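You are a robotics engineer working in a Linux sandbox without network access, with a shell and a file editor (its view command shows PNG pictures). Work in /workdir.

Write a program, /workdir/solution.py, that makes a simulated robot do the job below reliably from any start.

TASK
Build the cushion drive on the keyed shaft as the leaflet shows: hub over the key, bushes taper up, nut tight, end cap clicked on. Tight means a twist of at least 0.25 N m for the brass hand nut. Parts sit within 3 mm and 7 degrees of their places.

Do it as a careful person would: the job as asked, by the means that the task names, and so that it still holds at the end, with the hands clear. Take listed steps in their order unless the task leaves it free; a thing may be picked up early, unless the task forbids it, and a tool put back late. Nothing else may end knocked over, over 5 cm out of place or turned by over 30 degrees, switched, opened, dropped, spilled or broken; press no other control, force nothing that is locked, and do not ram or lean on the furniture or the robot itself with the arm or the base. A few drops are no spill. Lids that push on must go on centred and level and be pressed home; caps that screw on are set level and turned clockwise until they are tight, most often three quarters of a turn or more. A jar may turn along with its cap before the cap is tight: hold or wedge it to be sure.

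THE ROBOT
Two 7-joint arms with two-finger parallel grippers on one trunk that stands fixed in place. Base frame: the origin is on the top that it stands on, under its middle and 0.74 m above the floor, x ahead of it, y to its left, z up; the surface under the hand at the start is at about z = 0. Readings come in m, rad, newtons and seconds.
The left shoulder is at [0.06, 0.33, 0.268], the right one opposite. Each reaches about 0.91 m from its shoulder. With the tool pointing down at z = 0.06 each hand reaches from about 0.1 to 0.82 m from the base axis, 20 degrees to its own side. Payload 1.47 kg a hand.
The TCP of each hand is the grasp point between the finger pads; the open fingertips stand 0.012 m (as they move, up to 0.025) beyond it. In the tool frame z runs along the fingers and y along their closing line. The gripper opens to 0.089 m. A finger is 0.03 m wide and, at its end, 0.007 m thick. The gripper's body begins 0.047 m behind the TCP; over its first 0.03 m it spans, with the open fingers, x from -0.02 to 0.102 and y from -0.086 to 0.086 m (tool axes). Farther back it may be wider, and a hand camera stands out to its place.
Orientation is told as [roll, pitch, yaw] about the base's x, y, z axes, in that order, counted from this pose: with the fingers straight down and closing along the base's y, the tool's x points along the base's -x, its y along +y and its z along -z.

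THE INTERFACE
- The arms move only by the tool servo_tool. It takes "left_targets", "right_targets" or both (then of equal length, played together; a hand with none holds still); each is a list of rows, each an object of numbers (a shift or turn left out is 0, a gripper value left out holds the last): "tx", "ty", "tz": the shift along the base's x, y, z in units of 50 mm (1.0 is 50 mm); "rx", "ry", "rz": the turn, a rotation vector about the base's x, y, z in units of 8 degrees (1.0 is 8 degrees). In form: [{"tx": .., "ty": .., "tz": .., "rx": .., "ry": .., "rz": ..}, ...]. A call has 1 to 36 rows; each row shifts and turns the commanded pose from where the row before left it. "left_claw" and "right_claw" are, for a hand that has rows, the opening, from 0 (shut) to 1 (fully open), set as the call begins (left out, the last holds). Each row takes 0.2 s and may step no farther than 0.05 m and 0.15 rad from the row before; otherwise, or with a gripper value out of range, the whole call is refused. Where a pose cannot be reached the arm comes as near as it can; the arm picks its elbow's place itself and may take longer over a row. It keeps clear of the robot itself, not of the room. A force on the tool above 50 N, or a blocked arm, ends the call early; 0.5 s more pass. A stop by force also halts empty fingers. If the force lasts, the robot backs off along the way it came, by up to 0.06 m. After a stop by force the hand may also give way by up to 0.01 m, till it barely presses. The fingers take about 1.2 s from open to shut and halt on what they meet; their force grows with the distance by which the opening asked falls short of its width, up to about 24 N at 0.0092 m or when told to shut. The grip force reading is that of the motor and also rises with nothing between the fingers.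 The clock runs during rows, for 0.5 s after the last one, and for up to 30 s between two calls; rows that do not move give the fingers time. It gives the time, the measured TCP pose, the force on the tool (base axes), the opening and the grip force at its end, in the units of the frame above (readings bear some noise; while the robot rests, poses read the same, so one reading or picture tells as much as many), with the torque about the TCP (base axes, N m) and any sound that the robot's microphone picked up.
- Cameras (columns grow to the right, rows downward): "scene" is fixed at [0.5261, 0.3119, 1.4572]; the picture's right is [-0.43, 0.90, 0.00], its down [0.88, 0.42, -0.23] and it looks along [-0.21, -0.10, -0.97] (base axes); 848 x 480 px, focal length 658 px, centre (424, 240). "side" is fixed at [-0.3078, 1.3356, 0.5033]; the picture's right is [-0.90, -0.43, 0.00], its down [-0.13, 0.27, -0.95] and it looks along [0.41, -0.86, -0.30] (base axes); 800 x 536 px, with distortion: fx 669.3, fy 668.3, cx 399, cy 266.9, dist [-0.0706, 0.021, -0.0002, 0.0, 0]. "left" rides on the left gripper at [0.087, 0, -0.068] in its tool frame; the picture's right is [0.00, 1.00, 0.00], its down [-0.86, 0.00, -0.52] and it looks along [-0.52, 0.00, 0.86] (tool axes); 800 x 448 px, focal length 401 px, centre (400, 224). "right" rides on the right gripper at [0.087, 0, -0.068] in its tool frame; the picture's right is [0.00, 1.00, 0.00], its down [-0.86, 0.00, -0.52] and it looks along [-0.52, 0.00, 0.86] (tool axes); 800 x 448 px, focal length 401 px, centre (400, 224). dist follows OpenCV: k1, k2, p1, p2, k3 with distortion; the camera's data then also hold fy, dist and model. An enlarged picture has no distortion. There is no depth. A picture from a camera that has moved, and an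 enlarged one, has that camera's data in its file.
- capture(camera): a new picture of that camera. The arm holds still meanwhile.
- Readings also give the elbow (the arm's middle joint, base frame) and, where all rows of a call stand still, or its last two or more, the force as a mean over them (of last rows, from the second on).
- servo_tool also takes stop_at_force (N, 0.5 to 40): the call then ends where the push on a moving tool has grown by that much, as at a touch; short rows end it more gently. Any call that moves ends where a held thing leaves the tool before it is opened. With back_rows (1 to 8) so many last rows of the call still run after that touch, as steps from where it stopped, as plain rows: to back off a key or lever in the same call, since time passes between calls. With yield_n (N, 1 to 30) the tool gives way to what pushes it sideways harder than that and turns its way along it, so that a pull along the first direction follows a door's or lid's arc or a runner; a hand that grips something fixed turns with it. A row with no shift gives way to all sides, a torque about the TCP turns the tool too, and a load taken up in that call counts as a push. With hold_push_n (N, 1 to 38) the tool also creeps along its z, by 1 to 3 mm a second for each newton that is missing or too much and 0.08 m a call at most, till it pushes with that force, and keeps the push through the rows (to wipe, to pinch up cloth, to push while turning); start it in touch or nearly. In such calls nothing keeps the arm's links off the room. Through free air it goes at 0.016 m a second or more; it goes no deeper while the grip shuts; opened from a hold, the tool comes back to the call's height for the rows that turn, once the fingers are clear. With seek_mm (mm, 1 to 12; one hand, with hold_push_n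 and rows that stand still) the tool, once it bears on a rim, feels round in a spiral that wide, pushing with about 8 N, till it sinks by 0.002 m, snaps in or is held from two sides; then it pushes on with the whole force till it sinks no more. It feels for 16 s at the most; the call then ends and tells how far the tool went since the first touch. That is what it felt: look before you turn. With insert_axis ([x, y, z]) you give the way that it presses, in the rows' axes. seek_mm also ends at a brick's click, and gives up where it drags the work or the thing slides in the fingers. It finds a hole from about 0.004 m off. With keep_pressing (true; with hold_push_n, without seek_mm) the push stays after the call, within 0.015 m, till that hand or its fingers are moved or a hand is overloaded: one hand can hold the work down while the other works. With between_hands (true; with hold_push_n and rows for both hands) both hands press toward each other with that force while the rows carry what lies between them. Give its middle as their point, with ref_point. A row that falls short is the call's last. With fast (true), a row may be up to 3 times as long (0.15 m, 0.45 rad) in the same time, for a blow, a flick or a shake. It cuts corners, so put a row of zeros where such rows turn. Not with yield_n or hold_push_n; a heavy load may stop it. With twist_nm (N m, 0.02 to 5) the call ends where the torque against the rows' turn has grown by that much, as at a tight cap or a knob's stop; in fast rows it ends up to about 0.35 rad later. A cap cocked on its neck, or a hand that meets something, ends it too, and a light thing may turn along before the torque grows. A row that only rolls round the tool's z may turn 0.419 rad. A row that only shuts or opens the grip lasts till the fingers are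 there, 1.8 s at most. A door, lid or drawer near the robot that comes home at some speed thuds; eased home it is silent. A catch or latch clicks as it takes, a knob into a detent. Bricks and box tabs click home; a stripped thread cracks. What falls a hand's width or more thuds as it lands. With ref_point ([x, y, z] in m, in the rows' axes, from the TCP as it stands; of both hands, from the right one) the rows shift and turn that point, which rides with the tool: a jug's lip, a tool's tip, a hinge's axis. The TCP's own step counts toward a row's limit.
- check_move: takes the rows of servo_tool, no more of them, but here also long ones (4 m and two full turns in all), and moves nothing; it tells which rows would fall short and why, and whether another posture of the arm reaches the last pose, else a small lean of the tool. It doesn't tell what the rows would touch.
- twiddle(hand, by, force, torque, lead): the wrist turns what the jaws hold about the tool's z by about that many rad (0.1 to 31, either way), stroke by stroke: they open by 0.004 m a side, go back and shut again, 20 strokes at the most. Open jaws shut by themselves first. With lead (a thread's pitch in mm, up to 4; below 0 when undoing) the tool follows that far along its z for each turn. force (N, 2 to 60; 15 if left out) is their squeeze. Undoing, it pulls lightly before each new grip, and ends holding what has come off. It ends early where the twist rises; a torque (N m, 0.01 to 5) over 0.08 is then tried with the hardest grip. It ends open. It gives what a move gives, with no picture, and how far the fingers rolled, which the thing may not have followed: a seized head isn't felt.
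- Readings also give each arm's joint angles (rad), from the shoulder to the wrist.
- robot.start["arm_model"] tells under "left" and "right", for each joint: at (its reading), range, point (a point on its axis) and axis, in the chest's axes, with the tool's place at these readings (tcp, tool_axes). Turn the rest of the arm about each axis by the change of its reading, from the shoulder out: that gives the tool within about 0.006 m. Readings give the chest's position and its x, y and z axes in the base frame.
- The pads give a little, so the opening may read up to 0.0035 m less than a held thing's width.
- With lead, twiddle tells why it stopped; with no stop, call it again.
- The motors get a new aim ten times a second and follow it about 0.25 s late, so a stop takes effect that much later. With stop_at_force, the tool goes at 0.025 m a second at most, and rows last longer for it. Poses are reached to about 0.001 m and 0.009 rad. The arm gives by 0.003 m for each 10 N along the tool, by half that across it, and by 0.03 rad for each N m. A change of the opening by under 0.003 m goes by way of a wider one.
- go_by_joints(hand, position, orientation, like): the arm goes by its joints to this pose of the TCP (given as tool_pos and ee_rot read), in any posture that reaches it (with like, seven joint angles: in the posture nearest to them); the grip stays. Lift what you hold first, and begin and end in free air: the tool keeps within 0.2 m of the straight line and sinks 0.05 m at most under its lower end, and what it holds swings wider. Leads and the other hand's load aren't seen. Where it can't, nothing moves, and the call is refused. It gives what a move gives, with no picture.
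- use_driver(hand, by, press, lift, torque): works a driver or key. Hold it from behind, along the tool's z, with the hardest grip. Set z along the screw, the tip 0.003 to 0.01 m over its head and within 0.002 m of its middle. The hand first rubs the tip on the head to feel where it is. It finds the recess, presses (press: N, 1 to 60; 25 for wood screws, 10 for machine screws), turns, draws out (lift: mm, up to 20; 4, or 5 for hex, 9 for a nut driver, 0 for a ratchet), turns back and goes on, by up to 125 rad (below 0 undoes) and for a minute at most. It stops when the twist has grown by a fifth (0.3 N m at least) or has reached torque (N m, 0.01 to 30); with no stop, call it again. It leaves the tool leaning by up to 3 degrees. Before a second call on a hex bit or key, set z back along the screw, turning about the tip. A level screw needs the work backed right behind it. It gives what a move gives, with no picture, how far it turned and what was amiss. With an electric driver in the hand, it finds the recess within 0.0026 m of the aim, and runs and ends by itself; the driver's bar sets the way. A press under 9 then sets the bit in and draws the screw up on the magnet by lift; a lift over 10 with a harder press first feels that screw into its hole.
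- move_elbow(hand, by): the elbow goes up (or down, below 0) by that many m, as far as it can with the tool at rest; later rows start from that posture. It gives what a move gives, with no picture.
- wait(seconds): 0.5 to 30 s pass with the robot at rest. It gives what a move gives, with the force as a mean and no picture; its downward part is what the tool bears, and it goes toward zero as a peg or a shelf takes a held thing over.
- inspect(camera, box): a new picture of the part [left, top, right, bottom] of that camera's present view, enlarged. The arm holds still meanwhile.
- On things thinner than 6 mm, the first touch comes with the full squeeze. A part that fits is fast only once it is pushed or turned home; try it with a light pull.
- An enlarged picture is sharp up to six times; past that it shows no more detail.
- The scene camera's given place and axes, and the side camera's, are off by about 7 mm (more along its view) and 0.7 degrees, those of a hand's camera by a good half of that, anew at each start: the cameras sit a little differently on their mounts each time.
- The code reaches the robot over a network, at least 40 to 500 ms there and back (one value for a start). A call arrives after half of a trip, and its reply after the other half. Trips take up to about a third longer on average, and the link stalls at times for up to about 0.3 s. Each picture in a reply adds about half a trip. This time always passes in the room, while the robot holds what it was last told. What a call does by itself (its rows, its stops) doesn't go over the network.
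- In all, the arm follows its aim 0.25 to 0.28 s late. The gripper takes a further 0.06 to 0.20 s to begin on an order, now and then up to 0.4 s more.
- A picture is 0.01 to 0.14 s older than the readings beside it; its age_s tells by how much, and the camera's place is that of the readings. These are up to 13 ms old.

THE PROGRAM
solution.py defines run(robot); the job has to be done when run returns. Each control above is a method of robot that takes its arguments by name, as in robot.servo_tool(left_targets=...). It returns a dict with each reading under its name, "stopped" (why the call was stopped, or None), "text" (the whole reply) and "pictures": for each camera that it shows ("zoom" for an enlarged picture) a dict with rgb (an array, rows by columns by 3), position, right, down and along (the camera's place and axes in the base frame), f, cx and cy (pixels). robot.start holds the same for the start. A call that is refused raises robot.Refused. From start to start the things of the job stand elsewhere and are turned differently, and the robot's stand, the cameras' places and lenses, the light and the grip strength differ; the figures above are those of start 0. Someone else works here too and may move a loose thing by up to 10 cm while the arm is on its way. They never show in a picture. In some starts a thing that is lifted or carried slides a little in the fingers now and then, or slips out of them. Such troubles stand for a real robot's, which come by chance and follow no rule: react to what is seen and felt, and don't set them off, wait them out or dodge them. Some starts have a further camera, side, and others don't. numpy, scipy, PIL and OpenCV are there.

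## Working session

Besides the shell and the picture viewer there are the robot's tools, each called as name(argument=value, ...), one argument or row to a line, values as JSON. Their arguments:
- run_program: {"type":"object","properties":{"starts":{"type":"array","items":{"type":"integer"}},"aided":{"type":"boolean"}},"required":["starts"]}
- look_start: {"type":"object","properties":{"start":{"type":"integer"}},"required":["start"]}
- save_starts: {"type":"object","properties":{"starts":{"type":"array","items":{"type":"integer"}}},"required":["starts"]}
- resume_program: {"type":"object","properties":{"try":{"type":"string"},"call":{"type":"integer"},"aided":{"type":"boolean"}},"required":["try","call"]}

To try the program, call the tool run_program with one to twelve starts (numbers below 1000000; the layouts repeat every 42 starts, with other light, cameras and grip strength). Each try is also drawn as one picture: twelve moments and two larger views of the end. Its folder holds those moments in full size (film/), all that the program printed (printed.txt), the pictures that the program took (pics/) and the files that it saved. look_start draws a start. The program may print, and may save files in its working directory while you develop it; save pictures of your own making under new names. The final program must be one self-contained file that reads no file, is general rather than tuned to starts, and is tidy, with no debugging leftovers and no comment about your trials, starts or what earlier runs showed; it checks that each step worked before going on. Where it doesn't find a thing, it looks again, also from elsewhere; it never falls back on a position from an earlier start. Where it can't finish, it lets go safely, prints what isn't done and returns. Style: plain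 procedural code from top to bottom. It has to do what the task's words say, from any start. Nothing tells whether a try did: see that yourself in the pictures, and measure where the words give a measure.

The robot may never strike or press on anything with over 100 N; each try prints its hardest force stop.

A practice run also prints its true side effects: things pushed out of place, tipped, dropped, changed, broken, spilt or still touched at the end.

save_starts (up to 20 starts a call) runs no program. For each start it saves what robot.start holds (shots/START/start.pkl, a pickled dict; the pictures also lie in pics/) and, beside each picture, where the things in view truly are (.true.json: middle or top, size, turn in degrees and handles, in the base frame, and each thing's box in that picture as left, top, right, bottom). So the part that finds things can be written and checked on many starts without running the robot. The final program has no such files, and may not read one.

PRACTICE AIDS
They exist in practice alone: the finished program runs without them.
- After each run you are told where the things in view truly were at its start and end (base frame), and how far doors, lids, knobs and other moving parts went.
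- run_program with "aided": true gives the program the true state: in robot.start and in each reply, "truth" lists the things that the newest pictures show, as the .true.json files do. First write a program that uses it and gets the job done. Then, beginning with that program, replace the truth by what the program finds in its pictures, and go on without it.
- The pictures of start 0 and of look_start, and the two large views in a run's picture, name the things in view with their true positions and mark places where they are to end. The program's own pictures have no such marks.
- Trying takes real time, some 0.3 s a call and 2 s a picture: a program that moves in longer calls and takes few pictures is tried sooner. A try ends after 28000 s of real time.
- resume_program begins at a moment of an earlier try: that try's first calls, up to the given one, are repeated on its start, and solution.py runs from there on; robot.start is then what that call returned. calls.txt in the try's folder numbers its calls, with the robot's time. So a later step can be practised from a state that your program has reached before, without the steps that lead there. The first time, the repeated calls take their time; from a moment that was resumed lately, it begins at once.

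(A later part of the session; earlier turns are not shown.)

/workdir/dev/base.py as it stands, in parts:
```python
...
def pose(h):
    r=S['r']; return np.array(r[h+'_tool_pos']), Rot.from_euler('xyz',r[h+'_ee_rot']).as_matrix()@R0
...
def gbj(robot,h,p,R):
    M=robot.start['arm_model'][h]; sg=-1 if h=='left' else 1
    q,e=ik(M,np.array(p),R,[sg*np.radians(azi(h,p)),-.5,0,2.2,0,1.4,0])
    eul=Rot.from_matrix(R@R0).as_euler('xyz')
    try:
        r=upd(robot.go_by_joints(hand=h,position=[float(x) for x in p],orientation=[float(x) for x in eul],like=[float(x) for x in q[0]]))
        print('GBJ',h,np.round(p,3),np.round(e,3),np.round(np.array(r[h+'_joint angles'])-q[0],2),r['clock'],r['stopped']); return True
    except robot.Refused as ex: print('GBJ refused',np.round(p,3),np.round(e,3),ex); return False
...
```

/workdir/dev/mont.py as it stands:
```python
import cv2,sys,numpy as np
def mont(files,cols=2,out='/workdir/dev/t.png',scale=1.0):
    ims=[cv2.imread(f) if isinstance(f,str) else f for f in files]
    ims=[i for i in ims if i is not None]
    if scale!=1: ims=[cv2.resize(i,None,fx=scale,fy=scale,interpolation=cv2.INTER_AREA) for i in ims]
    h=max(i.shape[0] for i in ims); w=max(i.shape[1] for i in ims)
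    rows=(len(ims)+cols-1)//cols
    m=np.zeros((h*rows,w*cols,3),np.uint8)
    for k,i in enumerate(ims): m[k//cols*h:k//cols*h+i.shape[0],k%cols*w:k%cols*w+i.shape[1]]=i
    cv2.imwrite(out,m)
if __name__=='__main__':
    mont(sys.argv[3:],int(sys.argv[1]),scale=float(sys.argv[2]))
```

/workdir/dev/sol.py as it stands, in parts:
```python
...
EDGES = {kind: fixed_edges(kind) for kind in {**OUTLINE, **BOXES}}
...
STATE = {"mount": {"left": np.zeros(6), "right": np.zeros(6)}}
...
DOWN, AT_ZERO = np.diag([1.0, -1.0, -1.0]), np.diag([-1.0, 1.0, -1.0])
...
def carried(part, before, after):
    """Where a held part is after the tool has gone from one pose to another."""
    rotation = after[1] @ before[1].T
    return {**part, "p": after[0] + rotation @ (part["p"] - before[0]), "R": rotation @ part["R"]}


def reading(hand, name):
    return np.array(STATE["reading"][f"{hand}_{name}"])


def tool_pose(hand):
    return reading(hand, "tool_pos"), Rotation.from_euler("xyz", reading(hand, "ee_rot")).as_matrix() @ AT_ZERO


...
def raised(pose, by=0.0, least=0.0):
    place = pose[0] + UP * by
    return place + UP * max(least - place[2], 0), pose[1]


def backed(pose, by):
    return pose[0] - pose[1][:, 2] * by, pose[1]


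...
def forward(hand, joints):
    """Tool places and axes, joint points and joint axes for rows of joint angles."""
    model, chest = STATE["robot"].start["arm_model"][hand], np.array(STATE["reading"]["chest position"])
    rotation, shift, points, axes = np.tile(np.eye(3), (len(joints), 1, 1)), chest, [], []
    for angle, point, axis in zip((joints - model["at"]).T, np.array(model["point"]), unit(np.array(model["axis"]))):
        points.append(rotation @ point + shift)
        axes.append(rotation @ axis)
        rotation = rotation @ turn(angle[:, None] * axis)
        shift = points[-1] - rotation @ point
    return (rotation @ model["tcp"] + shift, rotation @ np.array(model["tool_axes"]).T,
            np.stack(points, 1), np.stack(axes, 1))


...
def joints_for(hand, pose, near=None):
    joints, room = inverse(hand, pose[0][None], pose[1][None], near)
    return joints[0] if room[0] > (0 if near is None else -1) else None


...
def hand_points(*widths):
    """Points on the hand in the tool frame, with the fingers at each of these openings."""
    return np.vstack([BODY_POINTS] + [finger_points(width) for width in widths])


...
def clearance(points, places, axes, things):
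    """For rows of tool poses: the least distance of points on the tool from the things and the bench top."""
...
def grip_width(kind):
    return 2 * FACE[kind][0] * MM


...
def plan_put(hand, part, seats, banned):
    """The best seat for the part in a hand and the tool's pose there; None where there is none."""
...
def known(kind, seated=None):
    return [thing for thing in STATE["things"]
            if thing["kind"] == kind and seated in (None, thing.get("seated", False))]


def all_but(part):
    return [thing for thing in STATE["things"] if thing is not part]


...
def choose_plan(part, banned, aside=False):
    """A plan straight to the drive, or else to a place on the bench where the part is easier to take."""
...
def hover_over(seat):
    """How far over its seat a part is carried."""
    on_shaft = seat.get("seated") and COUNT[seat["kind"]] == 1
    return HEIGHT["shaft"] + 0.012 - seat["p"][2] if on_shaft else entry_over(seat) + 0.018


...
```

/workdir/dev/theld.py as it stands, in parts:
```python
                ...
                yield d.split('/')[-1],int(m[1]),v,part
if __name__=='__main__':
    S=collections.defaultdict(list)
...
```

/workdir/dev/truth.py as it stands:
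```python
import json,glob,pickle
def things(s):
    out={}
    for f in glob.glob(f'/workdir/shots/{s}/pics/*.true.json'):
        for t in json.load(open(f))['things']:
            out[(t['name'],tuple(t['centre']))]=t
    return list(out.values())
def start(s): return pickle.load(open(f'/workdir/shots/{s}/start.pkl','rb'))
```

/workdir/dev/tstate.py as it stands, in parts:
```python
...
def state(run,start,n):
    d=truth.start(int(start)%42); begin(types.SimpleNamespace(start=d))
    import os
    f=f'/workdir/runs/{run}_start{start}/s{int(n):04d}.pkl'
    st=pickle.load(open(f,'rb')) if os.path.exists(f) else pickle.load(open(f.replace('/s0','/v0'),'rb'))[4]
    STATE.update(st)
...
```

```bash
cd /workdir/dev; cat src/20_vision.py src/30_find.py
```

```text
# ---------------------------------------------------------------- seeing

# What is known so far: newest readings, commanded poses, camera mounts, things on the bench.
STATE = {"mount": {"left": np.zeros(6), "right": np.zeros(6)}}
RAY_STEPS = np.r_[0.7, 1.4, 2.2, 3.2, 4.5, np.arange(6, 30, 2), np.arange(30, 150, 4)] * MM


def make_view(picture, hand, tool, width):
    """A picture with its camera, the tool's pose and the colour gradients."""
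    lab = cv2.cvtColor(picture["rgb"].astype(np.float32) / 255, cv2.COLOR_RGB2Lab)
    lab = cv2.GaussianBlur(lab, (0, 0), 0.6) * np.float32([1, 1.6, 1.6])
    gx, gy = cv2.Scharr(lab, -1, 1, 0, scale=1 / 32), cv2.Scharr(lab, -1, 0, 1, scale=1 / 32)
    axes = Rotation.from_matrix(np.column_stack([picture[key] for key in ("right", "down", "along")]))
    return {"rgb": picture["rgb"], "hand": hand, "tool": tool, "width": width, "f": picture["f"],
            "centre": np.array([picture["cx"], picture["cy"]]) - 0.5,
            "given": (np.array(picture["position"]), axes.as_matrix()),
            "tensor": np.dstack([(gx * gx).sum(2), (gx * gy).sum(2), (gy * gy).sum(2)])}


def camera_of(view, mount=None):
    """The camera's true place and axes: as given, put right by the measured mount."""
    mount = STATE["mount"][view["hand"]] if mount is None else mount
    eye, axes = view["given"]
    return eye + axes @ mount[:3], axes @ turn(mount[3:])


def project(view, points, mount=None):
    eye, axes = camera_of(view, mount)
    local = (points - eye) @ axes
    return local[..., :2] / np.maximum(local[..., 2:], 1e-3) * view["f"] + view["centre"]


def in_picture(view, pixels, border=3):
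    return np.all((pixels > border) & (pixels < np.array(view["rgb"].shape[1::-1]) - 1 - border), axis=-1)


def sample(image, pixels):
    """The image at pixels of any shape."""
    flat = pixels.reshape(-1, 2).astype(np.float32)
    padded = np.vstack([flat, np.zeros((-len(flat) % 1024, 2), np.float32)]).reshape(-1, 1024, 2)
    values = cv2.remap(image, padded, None, cv2.INTER_LINEAR)
    return values.reshape(-1, *image.shape[2:])[:len(flat)].reshape(*pixels.shape[:-1], *image.shape[2:])


def behind_fingers(view, points):
    place, axes = view["tool"]
    eye = (camera_of(view)[0] - place) @ axes
    rays = ((points - place) @ axes - eye)[..., None, None, :] + 1e-9
    cuts = (finger_boxes(view["width"] + MM) - eye) / rays
    enter, leave = cuts.min(-2).max(-1), cuts.max(-2).min(-1)
    return np.any((enter < leave) & (enter < 1) & (leave > 0), axis=-1)


def visible(view, points, blockers):
    """Which points the camera sees past the fingers and these things."""
    seen = in_picture(view, project(view, points)) & ~behind_fingers(view, points)
    rays = points[:, None] + unit(camera_of(view)[0] - points)[:, None] * RAY_STEPS[:, None]
    for thing in blockers:
        seen[seen] = distance_to(thing, rays[seen]).min(1) > -0.2 * MM
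    return seen


def visible_edges(view, thing, blockers=()):
    """Points of a thing's visible edges, their pixels and their normals in the picture."""
    points, tangents = outline_edges(thing, camera_of(view)[0])
    seen = visible(view, points, [thing, *blockers])
    points, pixels = points[seen], project(view, points[seen])
    along = unit(project(view, points + tangents[seen] * 1e-4) - pixels)
    return points, pixels, along[:, ::-1] * [1, -1]


def edge_strength(view, pixels, normals):
    """From 0 to 1: how clearly the picture shows an edge with this normal."""
    xx, xy, yy = np.moveaxis(sample(view["tensor"], pixels), -1, 0)
    nx, ny = normals[..., 0], normals[..., 1]
    across = np.maximum(nx * nx * xx + 2 * nx * ny * xy + ny * ny * yy, 0)
    strength = np.maximum(np.sqrt(across) - np.sqrt(np.maximum(xx + yy - across, 0)), 0)
    return strength / (strength + 4)


def match(views, thing, blockers=()):
    """The mean strength of a thing's edges in each view; nan where too little of it is seen."""
    scores = []
    for view in views:
        _, pixels, normals = visible_edges(view, thing, blockers)
        scores.append(edge_strength(view, pixels, normals).mean() if len(pixels) >= 25 else np.nan)
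    return np.array(scores)


def sweep(views, thing, shifts, blockers=()):
    """The thing moved by that one of the shifts which lays its edges best on the pictures."""
    total = np.zeros(len(shifts))
    for view in views:
        points, pixels, normals = visible_edges(view, thing, blockers)
        if len(points) >= 25:
            few = slice(None, None, 1 + len(points) // 160)
            total += edge_strength(view, project(view, points[few] + shifts[:, None]), normals[few]).mean(1)
    return {**thing, "p": thing["p"] + shifts[total.argmax()]}


def grid(reach, step, axes=np.eye(3)[:2]):
    """Shifts over a square or cube along the given axes, the smallest first."""
    ticks = np.arange(-round(reach / step), round(reach / step) + 1) * step
    shifts = np.stack(np.meshgrid(*[ticks] * len(axes)), -1).reshape(-1, len(axes)) @ np.array(axes)
    return shifts[np.argsort(np.linalg.norm(shifts, axis=1), kind="stable")]


def refine(views, thing, play, blockers=(), axes=np.eye(3), widths=(2.5, 1.5, 1.0, 1.0)):
    """Fit a thing's pose to the nearest edges. play: how far it may shift and turn along the axes."""
    offsets = np.arange(-6, 6.01, 0.25)
    play, moved = np.maximum(play, 1e-6), np.zeros(6)
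    pivot = middle(thing) if thing["kind"] in OUTLINE else thing["p"]
    for width in widths:
        slopes, errors, weights = [], [], []
        for view in views:
            points, pixels, normals = visible_edges(view, thing, blockers)
            if len(points) < 10:
                continue
            profile = edge_strength(view, pixels[:, None] + offsets[:, None] * normals[:, None], normals[:, None])
            smooth = ndimage.gaussian_filter1d(profile, 2, axis=1, mode="nearest")
            peaks = (smooth > np.roll(smooth, 1, 1)) & (smooth >= np.roll(smooth, -1, 1)) & (abs(offsets) < 6)
            worth = peaks * profile ** 2 * np.exp(-0.5 * (offsets / width) ** 2)
            motions = [np.tile(a, (len(points), 1)) for a in axes.T] + [np.cross(a, points - pivot) for a in axes.T]
            slopes.append(np.stack([((project(view, points + m * 1e-5) - pixels) * normals).sum(1) / 1e-5
                                    for m in motions], 1))
            errors.append(offsets[worth.argmax(1)])
            weights.append(worth.max(1))
        if not slopes:
            break
        slopes, errors, weights = np.vstack(slopes), np.hstack(errors), np.hstack(weights)
        step = np.zeros(6)
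        for _ in range(3):
            weighted = slopes.T * weights / (1 + ((errors - slopes @ step) / (0.7 * width)) ** 2)
            step = np.linalg.solve(weighted @ slopes + np.diag(play ** -2.0), weighted @ errors - moved / play ** 2)
        moved += step
        rotation, shift = turn(axes @ step[3:]), axes @ step[:3]
        thing = {**thing, "p": pivot + shift + rotation @ (thing["p"] - pivot), "R": rotation @ thing["R"]}
        pivot = pivot + shift
    return thing


# ---------------------------------------------------------------- finding

SHOULDER = {"left": np.array([0.06, 0.33, 0.0]), "right": np.array([0.06, -0.33, 0.0])}
MAP_CORNER, MAP_CELL, MAP_SIZE = np.array([-0.2, -0.8]), 0.002, (500, 850)
COLOUR = {"hub": "grey", "pin": "grey", "washer": "grey", "bush": "red", "sleeve": "bronze", "pulley": "blue",
          "spacer": "black", "nut": "yellow", "cap": "yellow"}
ON_BENCH = np.array([0.003, 0.003, 0, 0, 0, 0.1])
FREE = np.array([0.003, 0.003, 0.003, 0.1, 0.1, 0.1])


def ramp(value, start, end):
    return np.clip((value - start) / (end - start), 0, 1).astype(np.float32)


def colours(view):
    """Maps from 0 to 255 of each colour, judged against the bench top's own."""
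    if "colours" not in view:
        log = np.log(cv2.GaussianBlur(view["rgb"], (0, 0), 0.6).astype(np.float32) + 6)
        tone = np.dstack([log[..., 0] - log[..., 1], log[..., 2] - log[..., 1], log.mean(2)])
        few = tone[::4, ::4].reshape(-1, 3)
        bench = np.all((few > [0.1, -0.55, 3.9]) & (few < [0.5, -0.12, 5.5]), axis=1)
        red, blue, light = np.moveaxis(tone - (np.median(few[bench], 0) if bench.any() else [0.22, -0.29, 4.7]), 2, 0)
        cool = (blue - red) / 0.5
        maps = {
            "bench": ramp(np.hypot(red, blue), 0.22, 0.12) * ramp(light, -1.0, -0.6),
            "grey": ramp(cool, 0.2, 0.5) * ramp(cool, 1.6, 1.3) * ramp(light, -1.0, -0.6) * ramp(blue, 0, 0.1),
            "slate": ramp(cool, 1.2, 1.5) * ramp(cool, 3.2, 2.8) * ramp(light, -1.4, -1.0),
            "blue": ramp(cool, 2.4, 3.0),
            "red": ramp(red, 0.25, 0.5) * ramp(blue + red / 2, -0.1, 0.1),
            "bronze": ramp(blue, -0.1, -0.3) * ramp(red, 0.0, 0.12),
            "yellow": ramp(blue + red, -0.2, -0.35) * ramp(red, 0.2, 0.08),
            "black": ramp(light, -0.55, -0.9) * ramp(abs(red), 0.45, 0.3) * ramp(cool, 1.7, 1.4)}
        view["colours"] = {name: (255 * share).astype(np.uint8) for name, share in maps.items()}
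    return view["colours"]


def open_pixels(view, things):
    """1 where the picture shows neither the fingers nor one of these things."""
    place, axes = view["tool"]
    hulls = [corners(low - 2 * MM, high + 2 * MM) @ axes.T + place for low, high in finger_boxes(view["width"])]
    for thing in things:
        kind = thing["kind"]
        rings = [ring(r + 1, z)[::2, :3] for r, z in OUTLINE.get(kind, [])]
        pieces = [np.vstack(pair) for pair in zip(rings, rings[1:])]
        if kind in BOXES and kind != "shaft":
            pieces.append(corners(BOXES[kind][0] - 1.5 * MM, BOXES[kind][1] + 1.5 * MM))
        hulls += [piece @ thing["R"].T + thing["p"] for piece in pieces]
    mask = np.ones(view["rgb"].shape[:2], np.uint8)
    eye, lens = camera_of(view)
    for hull in hulls:
        ahead = hull[(hull - eye) @ lens[:, 2] > 0.01]
        if len(ahead) > 2:
            cv2.fillConvexPoly(mask, cv2.convexHull(project(view, ahead).astype(np.int32)), 0)
    return mask


def colour_map(views, masks, colour, height):
    """How much of a colour the views agree on over the bench, on a level at this height."""
    total, count = np.zeros(MAP_SIZE, np.float32), np.full(MAP_SIZE, 12, np.float32)
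    for view, mask in zip(views, masks):
        eye, axes = camera_of(view)
        lens = np.array([[view["f"], 0, view["centre"][0]], [0, view["f"], view["centre"][1]], [0, 0, 1]])
        warp = lens @ axes.T @ np.column_stack([[0, MAP_CELL, 0], [MAP_CELL, 0, 0], np.r_[MAP_CORNER, height] - eye])
        rows, columns = np.indices(MAP_SIZE, np.float32, sparse=True)
        depth = np.float32(warp[2, 0]) * columns + np.float32(warp[2, 1]) * rows + np.float32(warp[2, 2])
        near = (depth > 0.05) * np.minimum(0.3 / np.maximum(depth, 0.05), 1) ** 2
        for target, image in ((total, colours(view)[colour] * mask), (count, 255 * mask)):
            target += near * cv2.warpPerspective(image, warp, MAP_SIZE[::-1],
                                                 flags=cv2.INTER_LINEAR | cv2.WARP_INVERSE_MAP)
    return total / count


def best_spots(level_map, inside, outside, count, least):
    """The places where the map is set inside one shape and clear in another: (score, place)."""
    kernel = inside / inside.sum() - outside / outside.sum()
    score = cv2.filter2D(level_map, -1, kernel.astype(np.float32))
    rows, columns = np.nonzero((score == ndimage.maximum_filter(score, 11)) & (score > least))
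    spots = [(score[r, c], np.r_[MAP_CORNER + MAP_CELL * np.array([r, c]), 0]) for r, c in zip(rows, columns)]
    return sorted(spots, key=lambda spot: -spot[0])[:count]


def kernel_points(reach):
    ticks = np.arange(-round(reach / MAP_CELL), round(reach / MAP_CELL) + 1) * MAP_CELL
    return np.stack(np.meshgrid(ticks, ticks, [0], indexing="ij"), -1)[:, :, 0]


def views_of(views, point, count=4):
    """The nearest views that show a point."""
    showing = [view for view in views if in_picture(view, project(view, point), 12)
               and not behind_fingers(view, point)]
    return sorted(showing, key=lambda view: np.linalg.norm(camera_of(view)[0] - point) / view["f"])[:count]


def find_fixture(views, kind, yaws, lean=0.0):
    """Find the shaft's plate, the rack or the leaflet by its footprint, then by its edges."""
    low, high = BOXES[kind]
    if kind == "leaflet":
        high = high * [0.4, 1, 0]
    masks = [open_pixels(view, []) for view in views]
    level_map = colour_map(views, masks, "slate" if kind == "shaft" else "grey", high[2])
    spots = []
    for yaw in yaws:
        local = kernel_points(np.hypot(*high[:2]) + 0.02) @ turn(UP * yaw)
        distance = box_distance(local, low - UP, high + UP)
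        border = (distance > 0.004) & (distance < 0.018) & ((local[..., 0] < high[0]) | (kind != "leaflet"))
        spots += [(score, place, yaw) for score, place in best_spots(level_map, distance < 0, border, 30, 0.3)]
    found = []
    for score, place, yaw in sorted(spots, key=lambda spot: -spot[0]):
        if len(found) < 4 and all(np.linalg.norm(place - thing["p"]) > 0.04 for thing in found):
            thing = make_thing(kind, place, turn(UP * yaw) @ turn([0, lean, 0]))
            for shifts in (grid(0.012, 0.0015), grid(0.07, 0.001, thing["R"].T[1:2])) * 2:
                thing = sweep(views, thing, shifts)
            thing = refine(views, thing, np.array([0.005, 0.005, 0, 0, 0, 0.05]), widths=(5, 4, 3, 2, 1.5))
            found.append({**thing, "merit": score * np.nansum(match(views, thing))})
    return max(found, key=lambda thing: thing["merit"], default=None)


def measure_mount(hand, views, shaft):
    """Measure how a hand's camera sits on its mount from the plate's screws; gives the shaft's pose too."""
    sightings = []
    for view in views:
        seen = refine([view], sweep([view], shaft, grid(0.012, 0.0007)), FREE, widths=(4, 3, 2, 1.5, 1))
        for number, screw in enumerate(SCREWS @ seen["R"].T + seen["p"]):
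            if visible(view, ring(5, 0.5, screw)[:, :3], [seen]).all():
                shifts = grid(0.0012, 0.0001)
                inner, outer = (sample(view["rgb"][..., 1].astype(np.float32),
                                       project(view, ring(radius, 0, screw)[:, :3] + shifts[:, None])).mean(1)
                                for radius in (1.75, 3.25))
                if (outer - inner).max() > 15:
                    sightings.append((view, number, project(view, screw + shifts[(outer - inner).argmax()])))

    def placed(x):
        return make_thing("shaft", shaft["p"] + [x[6], x[7], 0], turn(UP * x[8]) @ shaft["R"])

    def errors(x):
        screws = SCREWS @ placed(x)["R"].T + placed(x)["p"]
        return np.hstack([project(view, screws[number], x[:6]) - pixel for view, number, pixel in sightings]
                         + [x[:3] / 0.02, x[3:6] / 0.04])

    if len(sightings) < 9:
        return None
    fit = least_squares(errors, np.r_[STATE["mount"][hand], 0, 0, 0], loss="cauchy", f_scale=0.5, x_scale=0.001)
    if np.median(abs(fit.fun)) > 0.5:
        return None
    STATE["mount"][hand] = fit.x[:6]
    return placed(fit.x)


def darkness(views, thing, points):
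    """How dark points given in a thing's frame look, as a mean over those in sight; points are (set, n, 3)."""
    total, count = np.zeros(len(points)), np.full(len(points), 1e-6)
    points = points @ thing["R"].T + thing["p"]
    for view in views:
        seen = visible(view, points.reshape(-1, 3), [thing]).reshape(points.shape[:2])
        light = np.log(sample(view["rgb"], project(view, points)).mean(-1) + 20)
        if seen.any():
            total += ((np.median(light[seen]) - light) * seen).sum(1)
            count += seen.sum(1)
    return total / count


def face_the_key(views, thing):
    """Turn the frame of the shaft or the hub so that x points to its key or keyway."""
    if thing["kind"] == "shaft":
        angles = np.radians(np.arange(0, 360, 90))
        patch = np.array([(13, y, z) for y in (-1, 0, 1) for z in (35, 45, 55, 62)] + [(11.7, 0, 66)])
    else:
        angles = np.radians(np.arange(0, 360, 60))
        patch = np.array([(x, y, 46.6) for x in (12, 12.6, 13.2) for y in (-2, -1, 0, 1, 2)])
    points = np.array([patch * MM @ turn(UP * angle).T for angle in angles])
    return {**thing, "R": thing["R"] @ turn(UP * angles[darkness(views, thing, points).argmax()])}


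def merit(views, thing, blockers=()):
    """From 0 to 1: how well the pictures bear a part out, by its edges and by its colour."""
    line = np.array(OUTLINE[thing["kind"]], float)
    skin = np.vstack([ring(*spot)[::2, :3] for spot in (line[:-1] + line[1:]) / 2]) @ thing["R"].T + thing["p"]
    scores = []
    for view, edges in zip(views, match(views, thing, blockers)):
        seen = visible(view, skin, [thing, *blockers])
        if seen.any() and edges > 0:
            tint = sample(colours(view)[COLOUR[thing["kind"]]], project(view, skin[seen])).mean() / 255
            scores.append(edges * min(tint / 0.35, 1))
    return np.mean(sorted(scores)[len(scores) // 3:]) if scores else 0.0


def resting(kind, spot, tilt, yaw, floor=0.0):
    """A part that rests with its middle over a spot, its axis tilted toward a heading."""
    axes = turn(UP * yaw) @ turn([0, tilt, 0])
    line = np.array(OUTLINE[kind]) * MM
    lowest = (line[:, 1] * np.cos(tilt) - line[:, 0] * np.sin(tilt)).min() if tilt else 0.0
    foot = np.asarray(spot) - axes[:, 2] * HEIGHT[kind] / 2
    return make_thing(kind, [foot[0], foot[1], floor - lowest], axes)


def things_near(things, point, reach=0.12):
    return [thing for thing in things if thing["kind"] in BOXES or np.linalg.norm(middle(thing) - point) < reach]


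def floor_at(spot, things):
    """The height of what a part over this spot rests on."""
    floors = [0.0]
    for thing in things:
        kind = thing["kind"]
        if kind in ("shaft", "rack") and distance_to(thing, spot * [1, 1, 0] + UP * 0.005) < 0:
            floors.append(BOXES[kind][1, 2])
        if kind in HOLES and tilt_of(thing) < 0.1 and np.linalg.norm((spot - thing["p"])[:2]) < RADIUS[kind]:
            floors.append(thing["p"][2] + HOLES[kind][2] * MM)
    return max(floors)


def polish(views, pose, play, blockers):
    pose = refine(views, pose, play, blockers)
    return {**pose, "merit": merit(views, pose, blockers)}


def fit_standing(views, kind, spot, things):
    """The best pose of a part that stands near a spot, either way up."""
    blockers, floor = things_near(things, spot), floor_at(spot, things)
    poses = [resting(kind, spot, 0, 0, floor)]
    if kind not in ("washer", "spacer"):
        poses.append(resting(kind, spot, np.pi, 0, floor))
    if floor and kind == "pin":
        poses.append(resting(kind, spot, 0, 0, floor - 0.0074))
    fits = []
    for pose in poses:
        pose = sweep(views, pose, grid(0.007, 0.001), blockers)
        if kind in HOLES:
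            turned = [{**pose, "R": turn(UP * yaw) @ pose["R"]} for yaw in np.radians(np.arange(0, 60, 4))]
            pose = max(turned, key=lambda each: np.nansum(match(views[:2], each)))
        fits.append(polish(views, pose, ON_BENCH, blockers))
    return max(fits, key=lambda pose: pose["merit"] + 0.03 * pose["R"][2, 2])


def fit_fallen(views, kind, spot, things):
    """The best pose of a part that lies or leans near a spot."""
    blockers = things_near(things, spot)
    fits = []
    for tilt in np.radians([97, 55, 125] if kind == "pin" else [90, 45]):
        lying = abs(np.cos(tilt)) < 0.2
        if lying or (len(views) > 1 and min(distance_to(thing, spot + UP * 0.005) for thing in blockers) < 0.015):
            poses = [sweep(views, resting(kind, spot, tilt, yaw, lying * floor_at(spot, things)), grid(0.009, 0.0015))
                     for yaw in np.radians(np.arange(0, 360, 15))]
            for pose in sorted(poses, key=lambda pose: -np.nansum(match(views, pose)))[:3]:
                if not lying:
                    pose = sweep(views, pose, grid(0.005, 0.00125, np.eye(3)), blockers)
                    pose = refine(views, pose, FREE * 2, blockers, widths=(4, 3, 2))
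                fits.append(polish(views, pose, ON_BENCH if lying else FREE, blockers))
    return max(fits, key=lambda pose: pose["merit"])


def likely_spots(views, kind, things):
    """Spots on the bench that have a part's colour and size, the likeliest first."""
    radius, height = RADIUS[kind], HEIGHT[kind]
    masks = [open_pixels(view, things) for view in views]
    bench = cv2.blur(colour_map(views, masks, "bench", 0) + colour_map(views, masks, "slate", 0.016),
                     (int(radius / MM) + 31,) * 2)
    away = np.linalg.norm(kernel_points(radius + 0.022), axis=-1)
    searches = [(0.008 if kind == "hub" else min(height / 2, radius), radius, max(radius, height / 2) + 0.007)]
    if kind == "pin":
        searches += [(height / 2, 0.007, 0.022), (height, 0.006, 0.013)]
    spots = [spot for level_height, inside, outside in searches
             for spot in best_spots(colour_map(views, masks, COLOUR[kind], level_height) * (bench > 0.25),
                                    away < inside, abs(away - outside) < 0.003, 40, 0.12)]
    spots = [spot for _, spot in sorted(spots, key=lambda spot: -spot[0])]
    for rack in [thing for thing in things if thing["kind"] == "rack" and kind == "pin"]:
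        for along in np.arange(-0.12, 0.13, 0.04):
            spot = rack["p"] + rack["R"][:, 1] * along
            pin = sweep(views_of(views, spot), make_thing(kind, spot + UP * 0.0074),
                        np.arange(-0.02, 0.02, 0.001)[:, None] * rack["R"][:, 1], [rack])
            if merit(views_of(views, spot), pin, [rack]) > 0.35:
                spots.insert(0, pin["p"] * [1, 1, 0])
    return [spot for spot in spots if views_of(views, spot)
            and min(np.linalg.norm(spot - foot) for foot in SHOULDER.values()) < 0.69]


def without_known_edges(view, things):
    """A view with the edges of these things rubbed out."""
    mask = np.ones(view["rgb"].shape[:2], np.uint8)
    for thing in things:
        _, pixels, normals = visible_edges(view, thing, things)
        along = normals[:, ::-1] * [1, -1] * (3.5 if thing["kind"] in ("hub", "pulley", *BOXES) else 1.5)
        cv2.polylines(mask, np.stack([pixels - along, pixels + along], 1).round().astype(np.int32), False, 0, 2)
    return {**view, "tensor": view["tensor"] * mask[..., None]}


def fit_perched(views, kind, carrier, things):
    """The best poses of a part that stands or lies on top of another thing."""
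    blockers = things_near(things, carrier["p"])
    views = [without_known_edges(view, blockers) for view in views_of(views, carrier["p"], 3)]
    spots = grid(0.15, 0.002) + carrier["p"] * [1, 1, 0]
    floor = BOXES[carrier["kind"]][1, 2] if carrier["kind"] in BOXES else floor_at(carrier["p"], [carrier])
    spots = spots[distance_to(carrier, spots + UP * (floor - 0.002)) < 0.006]
    for thing in blockers:
        spots = spots[distance_to(thing, spots + UP * (floor + 0.008)) > 0.005]
    if not views or not len(spots):
        return []
    turns = [(0, 0), (180, 0)] + [(97 if kind == "pin" else 90, yaw) for yaw in range(0, 360, 15)]
    spot = spots.mean(0)
    poses = [sweep(views, resting(kind, spot, *angles, floor), spots - spot) for angles in np.radians(turns)]
    poses = sorted(poses, key=lambda pose: -np.nansum(match(views, pose)))[:6]
    return [polish(views, refine(views, pose, FREE, blockers, widths=(3, 2)), FREE, blockers) for pose in poses]


def fit_on_bench(views, kind, count, things):
    """Poses for up to count parts of a kind at the likeliest spots of the bench."""
    spots, found = likely_spots(views, kind, things), []
    for fit, tries in ((fit_standing, 3 * count + 4), (fit_fallen, count + 5)):
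        tried = []
        for spot in spots:
            sure = [part for part in found if part["merit"] > 0.5]
            if len(sure) >= count or len(tried) >= tries:
                break
            if (all(np.linalg.norm((spot - other)[:2]) > 0.008 for other in tried)
                    and all(np.linalg.norm((middle(part) - spot)[:2]) > RADIUS[kind] + 0.008 for part in sure)):
                tried.append(spot)
                found.append(fit(views_of(views, spot), kind, spot, things))
    return found


def best_parts(found, things):
    """Those of the fitted poses that are borne out and lie in nothing else, the most certain first."""
    parts = []
    for part in sorted(found, key=lambda part: -part["merit"]):
        inside = np.array([0.4, 0.6, 0.8])[:, None] * HEIGHT[part["kind"]] * part["R"][:, 2] + part["p"]
        if part["merit"] > 0.2 and all(distance_to(thing, inside).min() > 0.0025 for thing in things + parts):
            parts.append(part)
    return parts


def fit_on_seat(views, seat, things):
    """The best pose of a part on the axis of its seat: home, or caught higher up."""
    blockers = things_near(things, seat["p"])
    heights = np.arange(-0.002, ENTRY[seat["kind"]] + 0.002 - seat["p"][2], 0.0005)[:, None] * UP
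    poses = [polish(views, seat, np.array([0.0005, 0.0005, 0, 0, 0, 0.05]), blockers)]
    for axis in [0 * UP, *level(np.radians(np.arange(0, 360, 45)))][:1 if len(views) < 2 else 9]:
        pose = sweep(views, {**seat, "R": turn(axis * 0.2) @ seat["R"]}, heights)
        if axis.any() or pose["p"][2] > seat["p"][2] + 0.0025:
            pose = polish(views, pose, FREE if len(views) > 1 else 0 * FREE, blockers)
            if pose["p"][2] > seat["p"][2] + 0.0025 and pose["merit"] > poses[0]["merit"] + 0.02:
                poses.append({**pose, "seated": False})
    return max(poses, key=lambda pose: pose["merit"])
```

```bash
cd /workdir/dev; cat ed.py tstate.py tchain.py vm.py odd.py lg.sh; ls ../runs/021_start44 | head -50; python3 odd.py 021 44 | head -40
```

```text
import re
def sub(f, a, b, n=1):
    p='/workdir/dev/src/'+f; s=open(p).read(); assert s.count(a)==n, (f, a, s.count(a)); open(p,'w').write(s.replace(a,b))
def func(f, name, new):
    p='/workdir/dev/src/'+f; s=open(p).read()
    m=re.search(r'^def %s\(.*?(?=^\n\n\S|\Z)' % name, s, re.S|re.M); assert m, name
    rest=s[m.end():]
    open(p,'w').write(s[:m.start()]+(new.strip('\n')+'\n' if new else '')+(rest if new else rest.lstrip('\n')))
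from dv import *
import truth,types
def state(run,start,n):
    d=truth.start(int(start)%42); begin(types.SimpleNamespace(start=d))
    import os
    f=f'/workdir/runs/{run}_start{start}/s{int(n):04d}.pkl'
    st=pickle.load(open(f,'rb')) if os.path.exists(f) else pickle.load(open(f.replace('/s0','/v0'),'rb'))[4]
    STATE.update(st)
def plan_map(things,path='t.png',extra=()):
    im=np.full((700,1200,3),255,np.uint8)
    P=lambda p:(int(600-p[1]*800),int(650-p[0]*800))
    for t in list(things)+list(extra):
        pts=(EDGES[t['kind']][:,:3]@t['R'].T+t['p'])
        for p in pts: cv2.circle(im,P(p),1,(0,0,255) if any(t is e for e in extra) else (0,0,0))
    cv2.imwrite(path,im)
from tstate import *
run,s,n,kind=sys.argv[1:5]; state(run,s,n)
def chain(part,depth=0):
    for _ in range(4):
        t0=time.time(); plan=choose_plan(part,[])
        print('  ',show(part)[:60],'->',plan and (plan['hand'],round(plan['cost'],2),'lean',round(np.degrees(np.arccos(-plan['pick'][1][2,2]))),'drive' if plan['seats'][0].get('seated') else [(tuple((x['p'][:2]*1000).round().astype(int).tolist()),round(tilt(x)),round(np.degrees(heading(x['R'][:,2])))) for x in plan['seats']][:3]),round(time.time()-t0,1))
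        if not plan or plan['seats'][0].get('seated'): break
        part.update(landed(plan['seats'][0]))
if len(sys.argv)==5: chain(known(kind,False)[0])
else:
  for kind in kind.split(','):
    part=known(kind,False)[0]; p0=dict(part)
    for t in resting_tilts(kind)[1:]:
        part.update(resting(kind,middle(p0),t,float(sys.argv[5]))); chain(part); print()
    part.update(p0)
from dv import *
run,start=sys.argv[1:3]; ns=sys.argv[3:] or [f[-8:-4] for f in sorted(glob.glob(f'/workdir/runs/{run}_start{start}/v*.pkl'))][-6:]
ims=[]
for n in ns:
    im=load(f'/workdir/runs/{run}_start{start}/v{int(n):04d}.pkl')['rgb'][:,:,::-1].copy(); cv2.putText(im,str(n),(5,25),0,.8,(0,255,0),2); ims.append(im)
mont(ims,2 if len(ims)<5 else 3,scale=.9 if len(ims)<5 else .65)
import sys,re,glob,collections
import numpy as np
run=sys.argv[1]; S=[a for a in sys.argv[2:] if a.isdigit()] or [d.split('start')[1] for d in sorted(glob.glob(f'/workdir/runs/{run}_start*'))]
for s in S:
    st=collections.defaultdict(list); kind=''; out=[]; seeks=collections.Counter()
    for l in open(f'/workdir/runs/{run}_start{s}/log.txt'):
        l=re.sub(r' +',' ',l.rstrip()).replace('[ ','[').replace(' ]',']'); l=re.sub(r'0000000\d*','',l)
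        if 'CHECKPOINT' in l: kind=l.split()[-1]
        m=re.search(r' m ([\d.]+)',l); show=False
        for tag,lo in (('<inspect_part',.36),('<measure_held',.22),('<check_seated',.26)):
            if tag in l and m: show|=float(m[1])<lo
        t=re.search(r'true off \[([^\]]*)\]',l)
        if t and abs(np.array(t[1].split(),float)).max()>2.5: show=True
        t=re.search(r'cost ([\d.]+)',l)
        if t and (float(t[1])>5 or 'to drive' not in l): show=True
        if 'seek_mm' in l: seeks[kind]+=1; continue
        if 'first touch' in l or 'fingers rolled' in l and 'twiddle stopped' in l or 'torque grew' in l or 'twist_nm' in l or "'snap'" in l: continue
        if re.search(r'> False|> None|REFUSED|find_again|sightings|fall short|NOTE|heard',l): show=True
        if 'stopped: ' in l and 'as much as was asked' not in l: show=True
        if 'SHORT' in l and 'stop_at_force' not in l: show=True
        if '-n' in sys.argv and re.search('twiddle|measure_height|tighten',l): show=True
        if show: out.append(kind+' '+re.sub(r' [\d.]+s>','>',l).replace('true off','tr').replace(' tilt',' t')[:170])
    print('==',s,'seeks',dict(seeks)); last=None
    for o in out:
        k=re.sub(r'\[\d+ \d+\]','',o)
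        if k!=last: print('  ',o)
        last=k
#!/bin/bash
# lg.sh run start from to : log lines between call numbers
awk -v a=${3:-0} -v b=${4:-99999} '{if (match($0,/^\[[0-9]+/)) n=substr($0,2,RLENGTH-1)+0; if(n>=a&&n<=b) print}' /workdir/runs/$1_start$2/log.txt | sed -e 's/  */ /g' -e 's/\[ /[/g' -e 's/ \]/]/g' -e 's/0000000[0-9]*//g' -e 's/stop_at_force/saf/' | cut -c1-${W:-190}
calls.txt
film
film.png
log.txt
pics
printed.txt
s0063.pkl
s0085.pkl
solution.py
v0004.pkl
v0007.pkl
v0010.pkl
v0013.pkl
v0016.pkl
v0019.pkl
v0022.pkl
v0026.pkl
v0029.pkl
v0032.pkl
v0035.pkl
v0038.pkl
v0041.pkl
v0044.pkl
v0047.pkl
v0050.pkl
v0053.pkl
v0057.pkl
v0060.pkl
v0063.pkl
v0067.pkl
v0079.pkl
v0082.pkl
v0085.pkl
== 44 seeks {}
   hub [85 154] <find_again> ['hub [67.8 43. -0.] t 0.0 hd -133 yaw 113.5 m 0.69']
   hub [85 154] <choose_plan> None
```

```bash
cd /workdir/dev; python3 vm.py 021 44 67 79 82 85; ./lg.sh 021 44 63 90 | tail -40
```

```text
[83 153] gbj left [0.127 0.061 0.221] ok err [-0.1 -0.3 0.2] [-4. -1. -0.] F [0.8 -0.4 -0.3] w 0.0889 dq 0.00 
[85 154] look left
[85 154] <find_again 1.4s> ['hub [67.8 43. -0.] tilt 0.0 hd -133 yaw 113.5 m 0.69']
[85 154] CHECKPOINT hub
[85 154] <choose_plan 20.0s> None
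[85 154] <choose_plan 20.7s> None
[85 154] <choose_plan 20.6s> None
[85 154] CHECKPOINT hub
[85 154] <choose_plan 21.2s> None
[85 154] <choose_plan 19.9s> None
[85 154] <choose_plan 20.1s> None
[85 154] CHECKPOINT hub
[85 154] <choose_plan 22.8s> None
[85 154] <choose_plan 23.5s> None
[85 154] <choose_plan 27.4s> None
[85 154] CHECKPOINT hub
[85 154] <choose_plan 27.3s> None
[85 154] <choose_plan 25.0s> None
[85 154] <choose_plan 22.3s> None
[85 154] CHECKPOINT hub
[85 154] <choose_plan 23.6s> None
[85 154] <choose_plan 24.8s> None
[85 154] <choose_plan 24.2s> None
[85 154] CHECKPOINT hub
[85 154] <choose_plan 22.8s> None
[85 154] <choose_plan 25.7s> None
[85 154] <choose_plan 22.8s> None
[85 154] CHECKPOINT hub
[85 154] <choose_plan 22.2s> None
[85 154] <choose_plan 22.5s> None
[85 154] <choose_plan 21.6s> None
[85 154] CHECKPOINT hub
[85 154] <choose_plan 20.4s> None
[85 154] <choose_plan 20.8s> None
[85 154] <choose_plan 20.3s> None
[85 154] CHECKPOINT hub
[85 154] <choose_plan 21.6s> None
[85 154] <choose_plan 20.6s> None
[85 154] <choose_plan 22.0s> None
[86 188] gbj left [0.06 0.77 0.42] ok err [-0.3 0.3 0.2] [-2. -4. 2.] F [0.5 0.1 0.8] w 0.0889 dq 0.08 
```

View /workdir/dev/t.png

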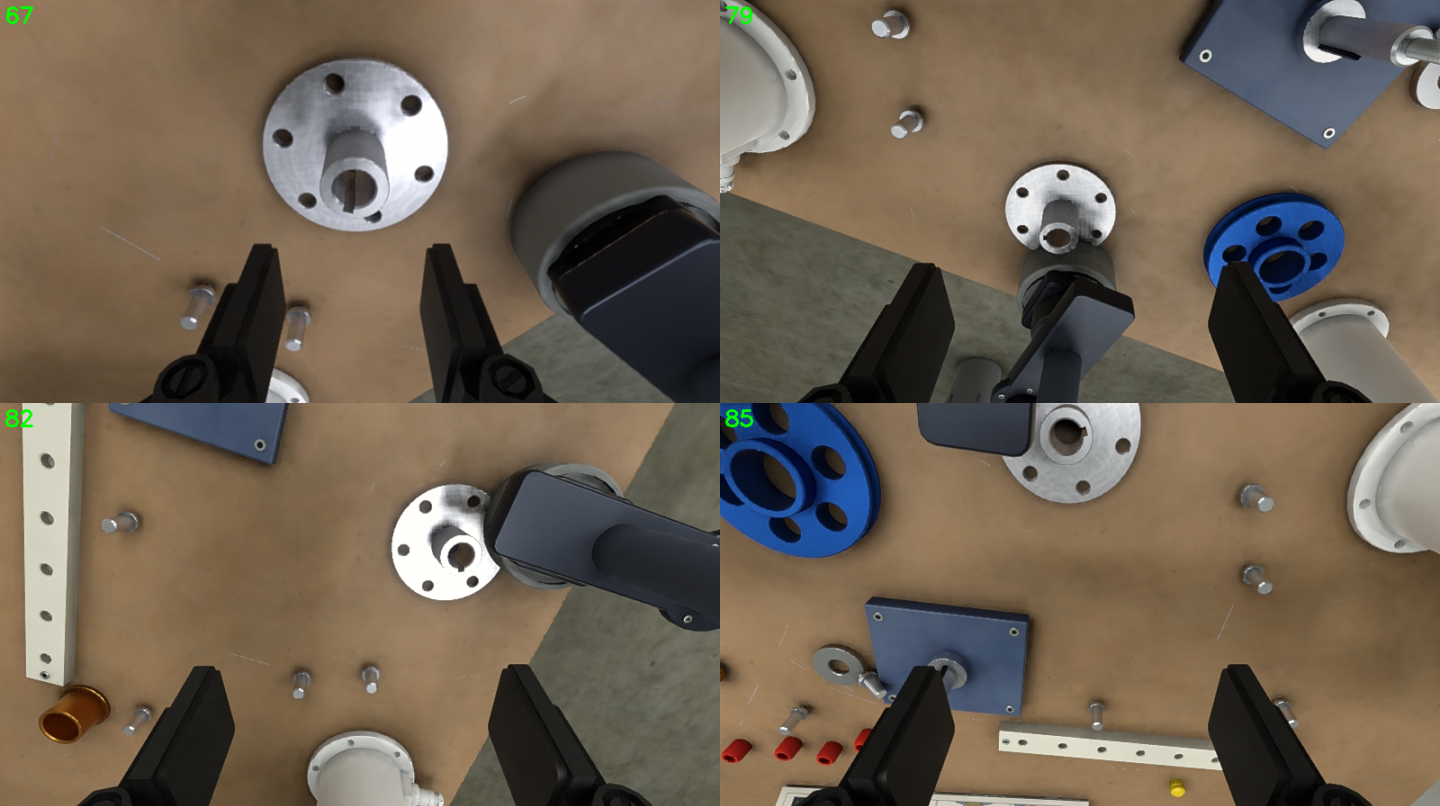

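```bash
cd /workdir/dev; W=220 ./lg.sh 021 63 60 140 | grep -v gbj | tail -32; ls ../runs/021_start63/*.pkl | tail -8; cat dv.py | head -30
```

```text
[63 93] <choose_plan 2.2s> hub left cost 1.84 open 0.048 lean 20 pick [0.0533 0.1648 0.0549] to drive
[66 131] move left [0.038 0.146 0.121] ok err [-0.3 1.3 -0.2] [-2. 5. -0.] F [-0.1 -0.3 0.7] w 0.0475 {'width': 0.048} 
[68 132] look left
[68 132] <inspect_part 0.6s> False hub [58.6 171.2 0.] tilt 0.0 hd -64 yaw 35.7 m 0.56 moved [0. 0. 0.] | true off [-88.6 12.8 -0.3] tilt 0 yaw 124.0
[69 134] move left [0.038 0.148 0.21] ok err [-1.2 1. -0.4] [-2. 1. -0.] F [0.5 -0.2 -0.6] w 0.0477 
[71 139] move left [0.079 0.175 0.221] ok err [-0. 0.1 0.1] [2. 0. 0.] F [-0.8 0.4 0.] w 0.0882 {'width': 0.089} 
[73 140] look left
[76 144] look left
[79 148] look left
[79 148] <find_again 1.3s> ['hub [-29.7 184.3 -0.] tilt 0.0 hd 152 yaw 33.9 m 0.71']
[79 148] CHECKPOINT hub
[79 148] <choose_plan 1.4s> hub left cost 1.32 open 0.048 lean 20 pick [-0.0352 0.178 0.0549] to drive
[80 152] move left [0.038 0.175 0.25] ok err [0.9 -0.1 0.3] [-1. 0. -0.] F [-0.6 0.1 0.7] w 0.0882 
[82 156] move left [-0.051 0.16 0.121] ok err [-0.2 1.3 0.1] [2. -4. 0.] F [0.4 -0.6 0.6] w 0.0484 {'width': 0.048} 
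[84 157] look left
[84 157] <inspect_part 0.6s> True hub [-29.2 184.2 -0.] tilt 0.0 hd 51 yaw 33.9 m 0.59 moved [0.5 -0.1 0.] | true off [-0.8 -0.2 -0.2] tilt 0 yaw 124.0
[86 159] move left [-0.039 0.173 0.074] ok err [0.5 1.3 0.4] [0. -3. 3.] F [-0.1 -0.5 0.1] w 0.0484 {'speed': 0.1} 
[87 161] move left [-0.035 0.178 0.055] ok err [0.5 0.8 -0.] [0. -3. 1.] F [0.9 0.2 -0.3] w 0.0484 {'saf': 7} 
[88 162] move left [-0.035 0.178 0.055] ok err [0.1 0.8 0.2] [0. -3. 1.] F [0.6 -0.3 -0.2] w 0.0339 {'width': 0} 
[89 164] move left [-0.044 0.168 0.105] ok err [1.1 0. 1.3] [4. 2. -0.] F [0.1 -0.2 -5.6] w 0.0339 {'speed': 0.1} 
[89 164] <plan_put 0.1s> lean 20 seat [0.2499 0.2003 0.0277]
[89 164] <plan_put 0.1s> None
[89 164] <plan_put 0.1s> None
[89 164] <plan_put 0.0s> None
[89 164] <plan_put 0.0s> None
[89 164] <plan_put 0.1s> None
[89 164] <plan_put 0.0s> None
[89 164] <plan_put 0.0s> None
[90 168] move left [-0.044 0.168 0.054] ok err [1.3 0.4 1.7] [5. -0. 1.] F [0.5 0.4 -5.4] w 0.0339 {'saf': 5} 
[91 169] move left [-0.042 0.168 0.056] ok err [0.8 -0.3 0.6] [0. 0. 0.] F [-0.5 1. 0.2] w 0.0536 {'width': np.float64(0.054)} 
[92 171] move left [-0.042 0.168 0.13] ok err [1. -0.2 2.1] [-2. 1. -0.] F [-0.5 0.2 0.7] w 0.0536 {'speed': 0.1} 
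[93 173] move left [-0.042 0.168 0.3] ok err [-0.6 0.4 1.1] [-2. 3. 0.] F [-0.2 1.1 -0.8] w 0.0536 
../runs/021_start63/v0057.pkl
../runs/021_start63/v0060.pkl
../runs/021_start63/v0063.pkl
../runs/021_start63/v0068.pkl
../runs/021_start63/v0073.pkl
../runs/021_start63/v0076.pkl
../runs/021_start63/v0079.pkl
../runs/021_start63/v0084.pkl
import sys; sys.path.insert(0,'/workdir/dev')
import pickle,numpy as np,cv2,time,glob
from sol import *
import sol
from mont import mont
np.set_printoptions(precision=4,suppress=True,linewidth=170)
def oldview(pic,r,h):
    return make_view(pic,h,(np.array(r[h+'_tool_pos']),Rotation.from_euler('xyz',r[h+'_ee_rot']).as_matrix()@np.diag([-1.,1,-1])),r[h+'_width'])
def draw(view,things,k=1,crop=None,blockers=()):
    im=view['rgb'][:,:,::-1].copy(); o=np.zeros(2)
    if crop is not None:
        c=project(view,middle(things[0]) if things[0]['kind'] in HEIGHT else things[0]['p']); o=np.round(c-crop).astype(int)
        im=cv2.warpAffine(im,np.float32([[1,0,-o[0]],[0,1,-o[1]]]),(2*crop,2*crop))
    im=cv2.resize(im,None,fx=k,fy=k,interpolation=cv2.INTER_CUBIC)
    for t in things:
        _,px,_=visible_edges(view,t,blockers)
        for u in (px-o+.5)*k-.5: cv2.circle(im,tuple(np.round(u*8).astype(int).tolist()),6 if k>1 else 3,(0,255,0),-1,cv2.LINE_AA,3)
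    return im
def load(f,state=False):
    p,h,tool,w,st,tr=pickle.load(open(f,'rb')); p['rgb']=cv2.imdecode(p['rgb'],1)
    if state: STATE.update(st)
    v=make_view(p,h,tool,w); v['truth']=tr; v['file']=f; return v
NAME={'small steel hub':'hub','drive pin':'pin','red rubber bush':'bush','bronze bearing sleeve':'sleeve','blue pulley':'pulley','thick steel washer':'washer'}
def tilt(t): return np.degrees(np.arccos(np.clip(t['R'][2,2],-1,1)))
def show(t):
    return t and f"{t['kind']} {(t['p']*1000).round(1)} tilt {tilt(t):.1f} hd {np.degrees(heading(t['R'][:,2])):.0f} yaw {np.degrees(heading(t['R'][:,0])):.1f} m {t.get('merit',0):.2f}"
```

```bash
cd /workdir/dev; cat > t63.py <<'E'
from tstate import *
def put_tool(hand,pose,near=None):
    j=joints_for(hand,pose,near)
    r=dict(STATE['reading']); r[hand+'_tool_pos']=pose[0]; r[hand+'_ee_rot']=Rotation.from_matrix(pose[1]@AT_ZERO).as_euler('xyz'); r[hand+'_joint angles']=j
    STATE['reading']=r; STATE['aim'][hand]=pose; return j
if __name__=='__main__':
    state('021','63',84)
    part=known('hub')[0]; plan=choose_plan(part,[]); hand=plan['hand']; pick=plan['pick']
    up=backed(raised(pick,.012),.04); print(put_tool(hand,up)); part.update(carried(part,pick,up))
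    seat,put=plan_put(hand,part,plan['seats'],[]); goal=raised(put,hover_over(seat)); print(goal[0],joints_for(hand,goal))
    place,axes=tool_pose(hand)
    skin=(EDGES['hub'][::3,:3]@part['R'].T+part['p']-place)@axes
    points=np.vstack([hand_points(grip_width('hub')),skin])
    for h in (.1,.2,.3):
        ends=[raised(p,least=h) for p in (tool_pose(hand),goal)]
        f,l=joints_for(hand,ends[0],reading(hand,'joint angles')),joints_for(hand,ends[1]); print(f,l)
        P,A,_,_=forward(hand,np.linspace(f,l,9)); print(P)
        for t in all_but(part):
            g=clearance(points,P,A,[t])
            if g.min()<.02: print(t['kind'],g)
    print(np.array(STATE['robot'].start['arm_model'][hand]['range']))
E
python3 t63.py
```

```text
[ 2.1807 -0.4874  0.001   2.8498 -0.0396  1.1266 -0.0827]
[0.258  0.2024 0.1973] [ 0.3766 -0.5659 -0.0049  2.6255  0.2059  1.3711  0.565 ]
[ 2.1807 -0.4874  0.001   2.8498 -0.0396  1.1266 -0.0827] [ 0.3766 -0.5659 -0.0049  2.6255  0.2059  1.3711  0.565 ]
[[-0.0442  0.1677  0.1045]
 [-0.0128  0.1452  0.1148]
 [ 0.0234  0.1289  0.1254]
 [ 0.0633  0.1201  0.1364]
 [ 0.1053  0.1194  0.1478]
 [ 0.1476  0.1274  0.1596]
 [ 0.1884  0.1442  0.1718]
 [ 0.2258  0.1695  0.1843]
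 [ 0.258   0.2024  0.1973]]
pole [0.0243 0.     0.0043 0.0598 0.0934 0.1053 0.1177 0.1308 0.1444]
shaft [0.0516 0.0612 0.0714 0.0821 0.0934 0.0658 0.0302 0.0054 0.0153]
[ 2.184  -0.6604  0.0013  2.6659 -0.0344  1.4835 -0.0936] [ 0.3761 -0.5688 -0.0048  2.6197  0.2054  1.3797  0.5664]
[[-0.0442  0.1677  0.2   ]
 [-0.0135  0.1471  0.1994]
 [ 0.0217  0.1319  0.199 ]
 [ 0.0604  0.1233  0.1987]
 [ 0.1015  0.1221  0.1987]
 [ 0.1436  0.1292  0.1988]
 [ 0.1849  0.1449  0.199 ]
 [ 0.2237  0.1694  0.1994]
 [ 0.258   0.2024  0.2   ]]
pole [0.01   0.0023 0.0175 0.0598 0.1445 0.1447 0.1452 0.146  0.1471]
shaft [0.147  0.1459 0.1451 0.1446 0.1445 0.0756 0.037  0.0168 0.0176]
[ 2.1859 -0.6856  0.0017  2.3946 -0.034   1.78   -0.1017] [ 0.3616 -0.6108 -0.0046  2.3617  0.1987  1.6764  0.6132]
[[-0.0442  0.1677  0.3   ]
 [-0.0134  0.1469  0.2993]
 [ 0.0219  0.1317  0.2987]
 [ 0.0607  0.1231  0.2984]
 [ 0.1019  0.122   0.2983]
 [ 0.1439  0.1292  0.2985]
 [ 0.1852  0.145   0.2988]
 [ 0.2238  0.1695  0.2993]
 [ 0.258   0.2024  0.3   ]]
pole [0.0083 0.0047 0.0387 0.0598 0.2441 0.2443 0.2448 0.2458 0.2471]
[[-3.0543  3.0543]
 [-2.0246  2.0595]
 [-3.0543  3.0543]
 [-0.0524  3.1591]
 [-3.0543  3.0543]
 [-1.6581  3.1067]
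 [-3.0543  3.0543]]
```

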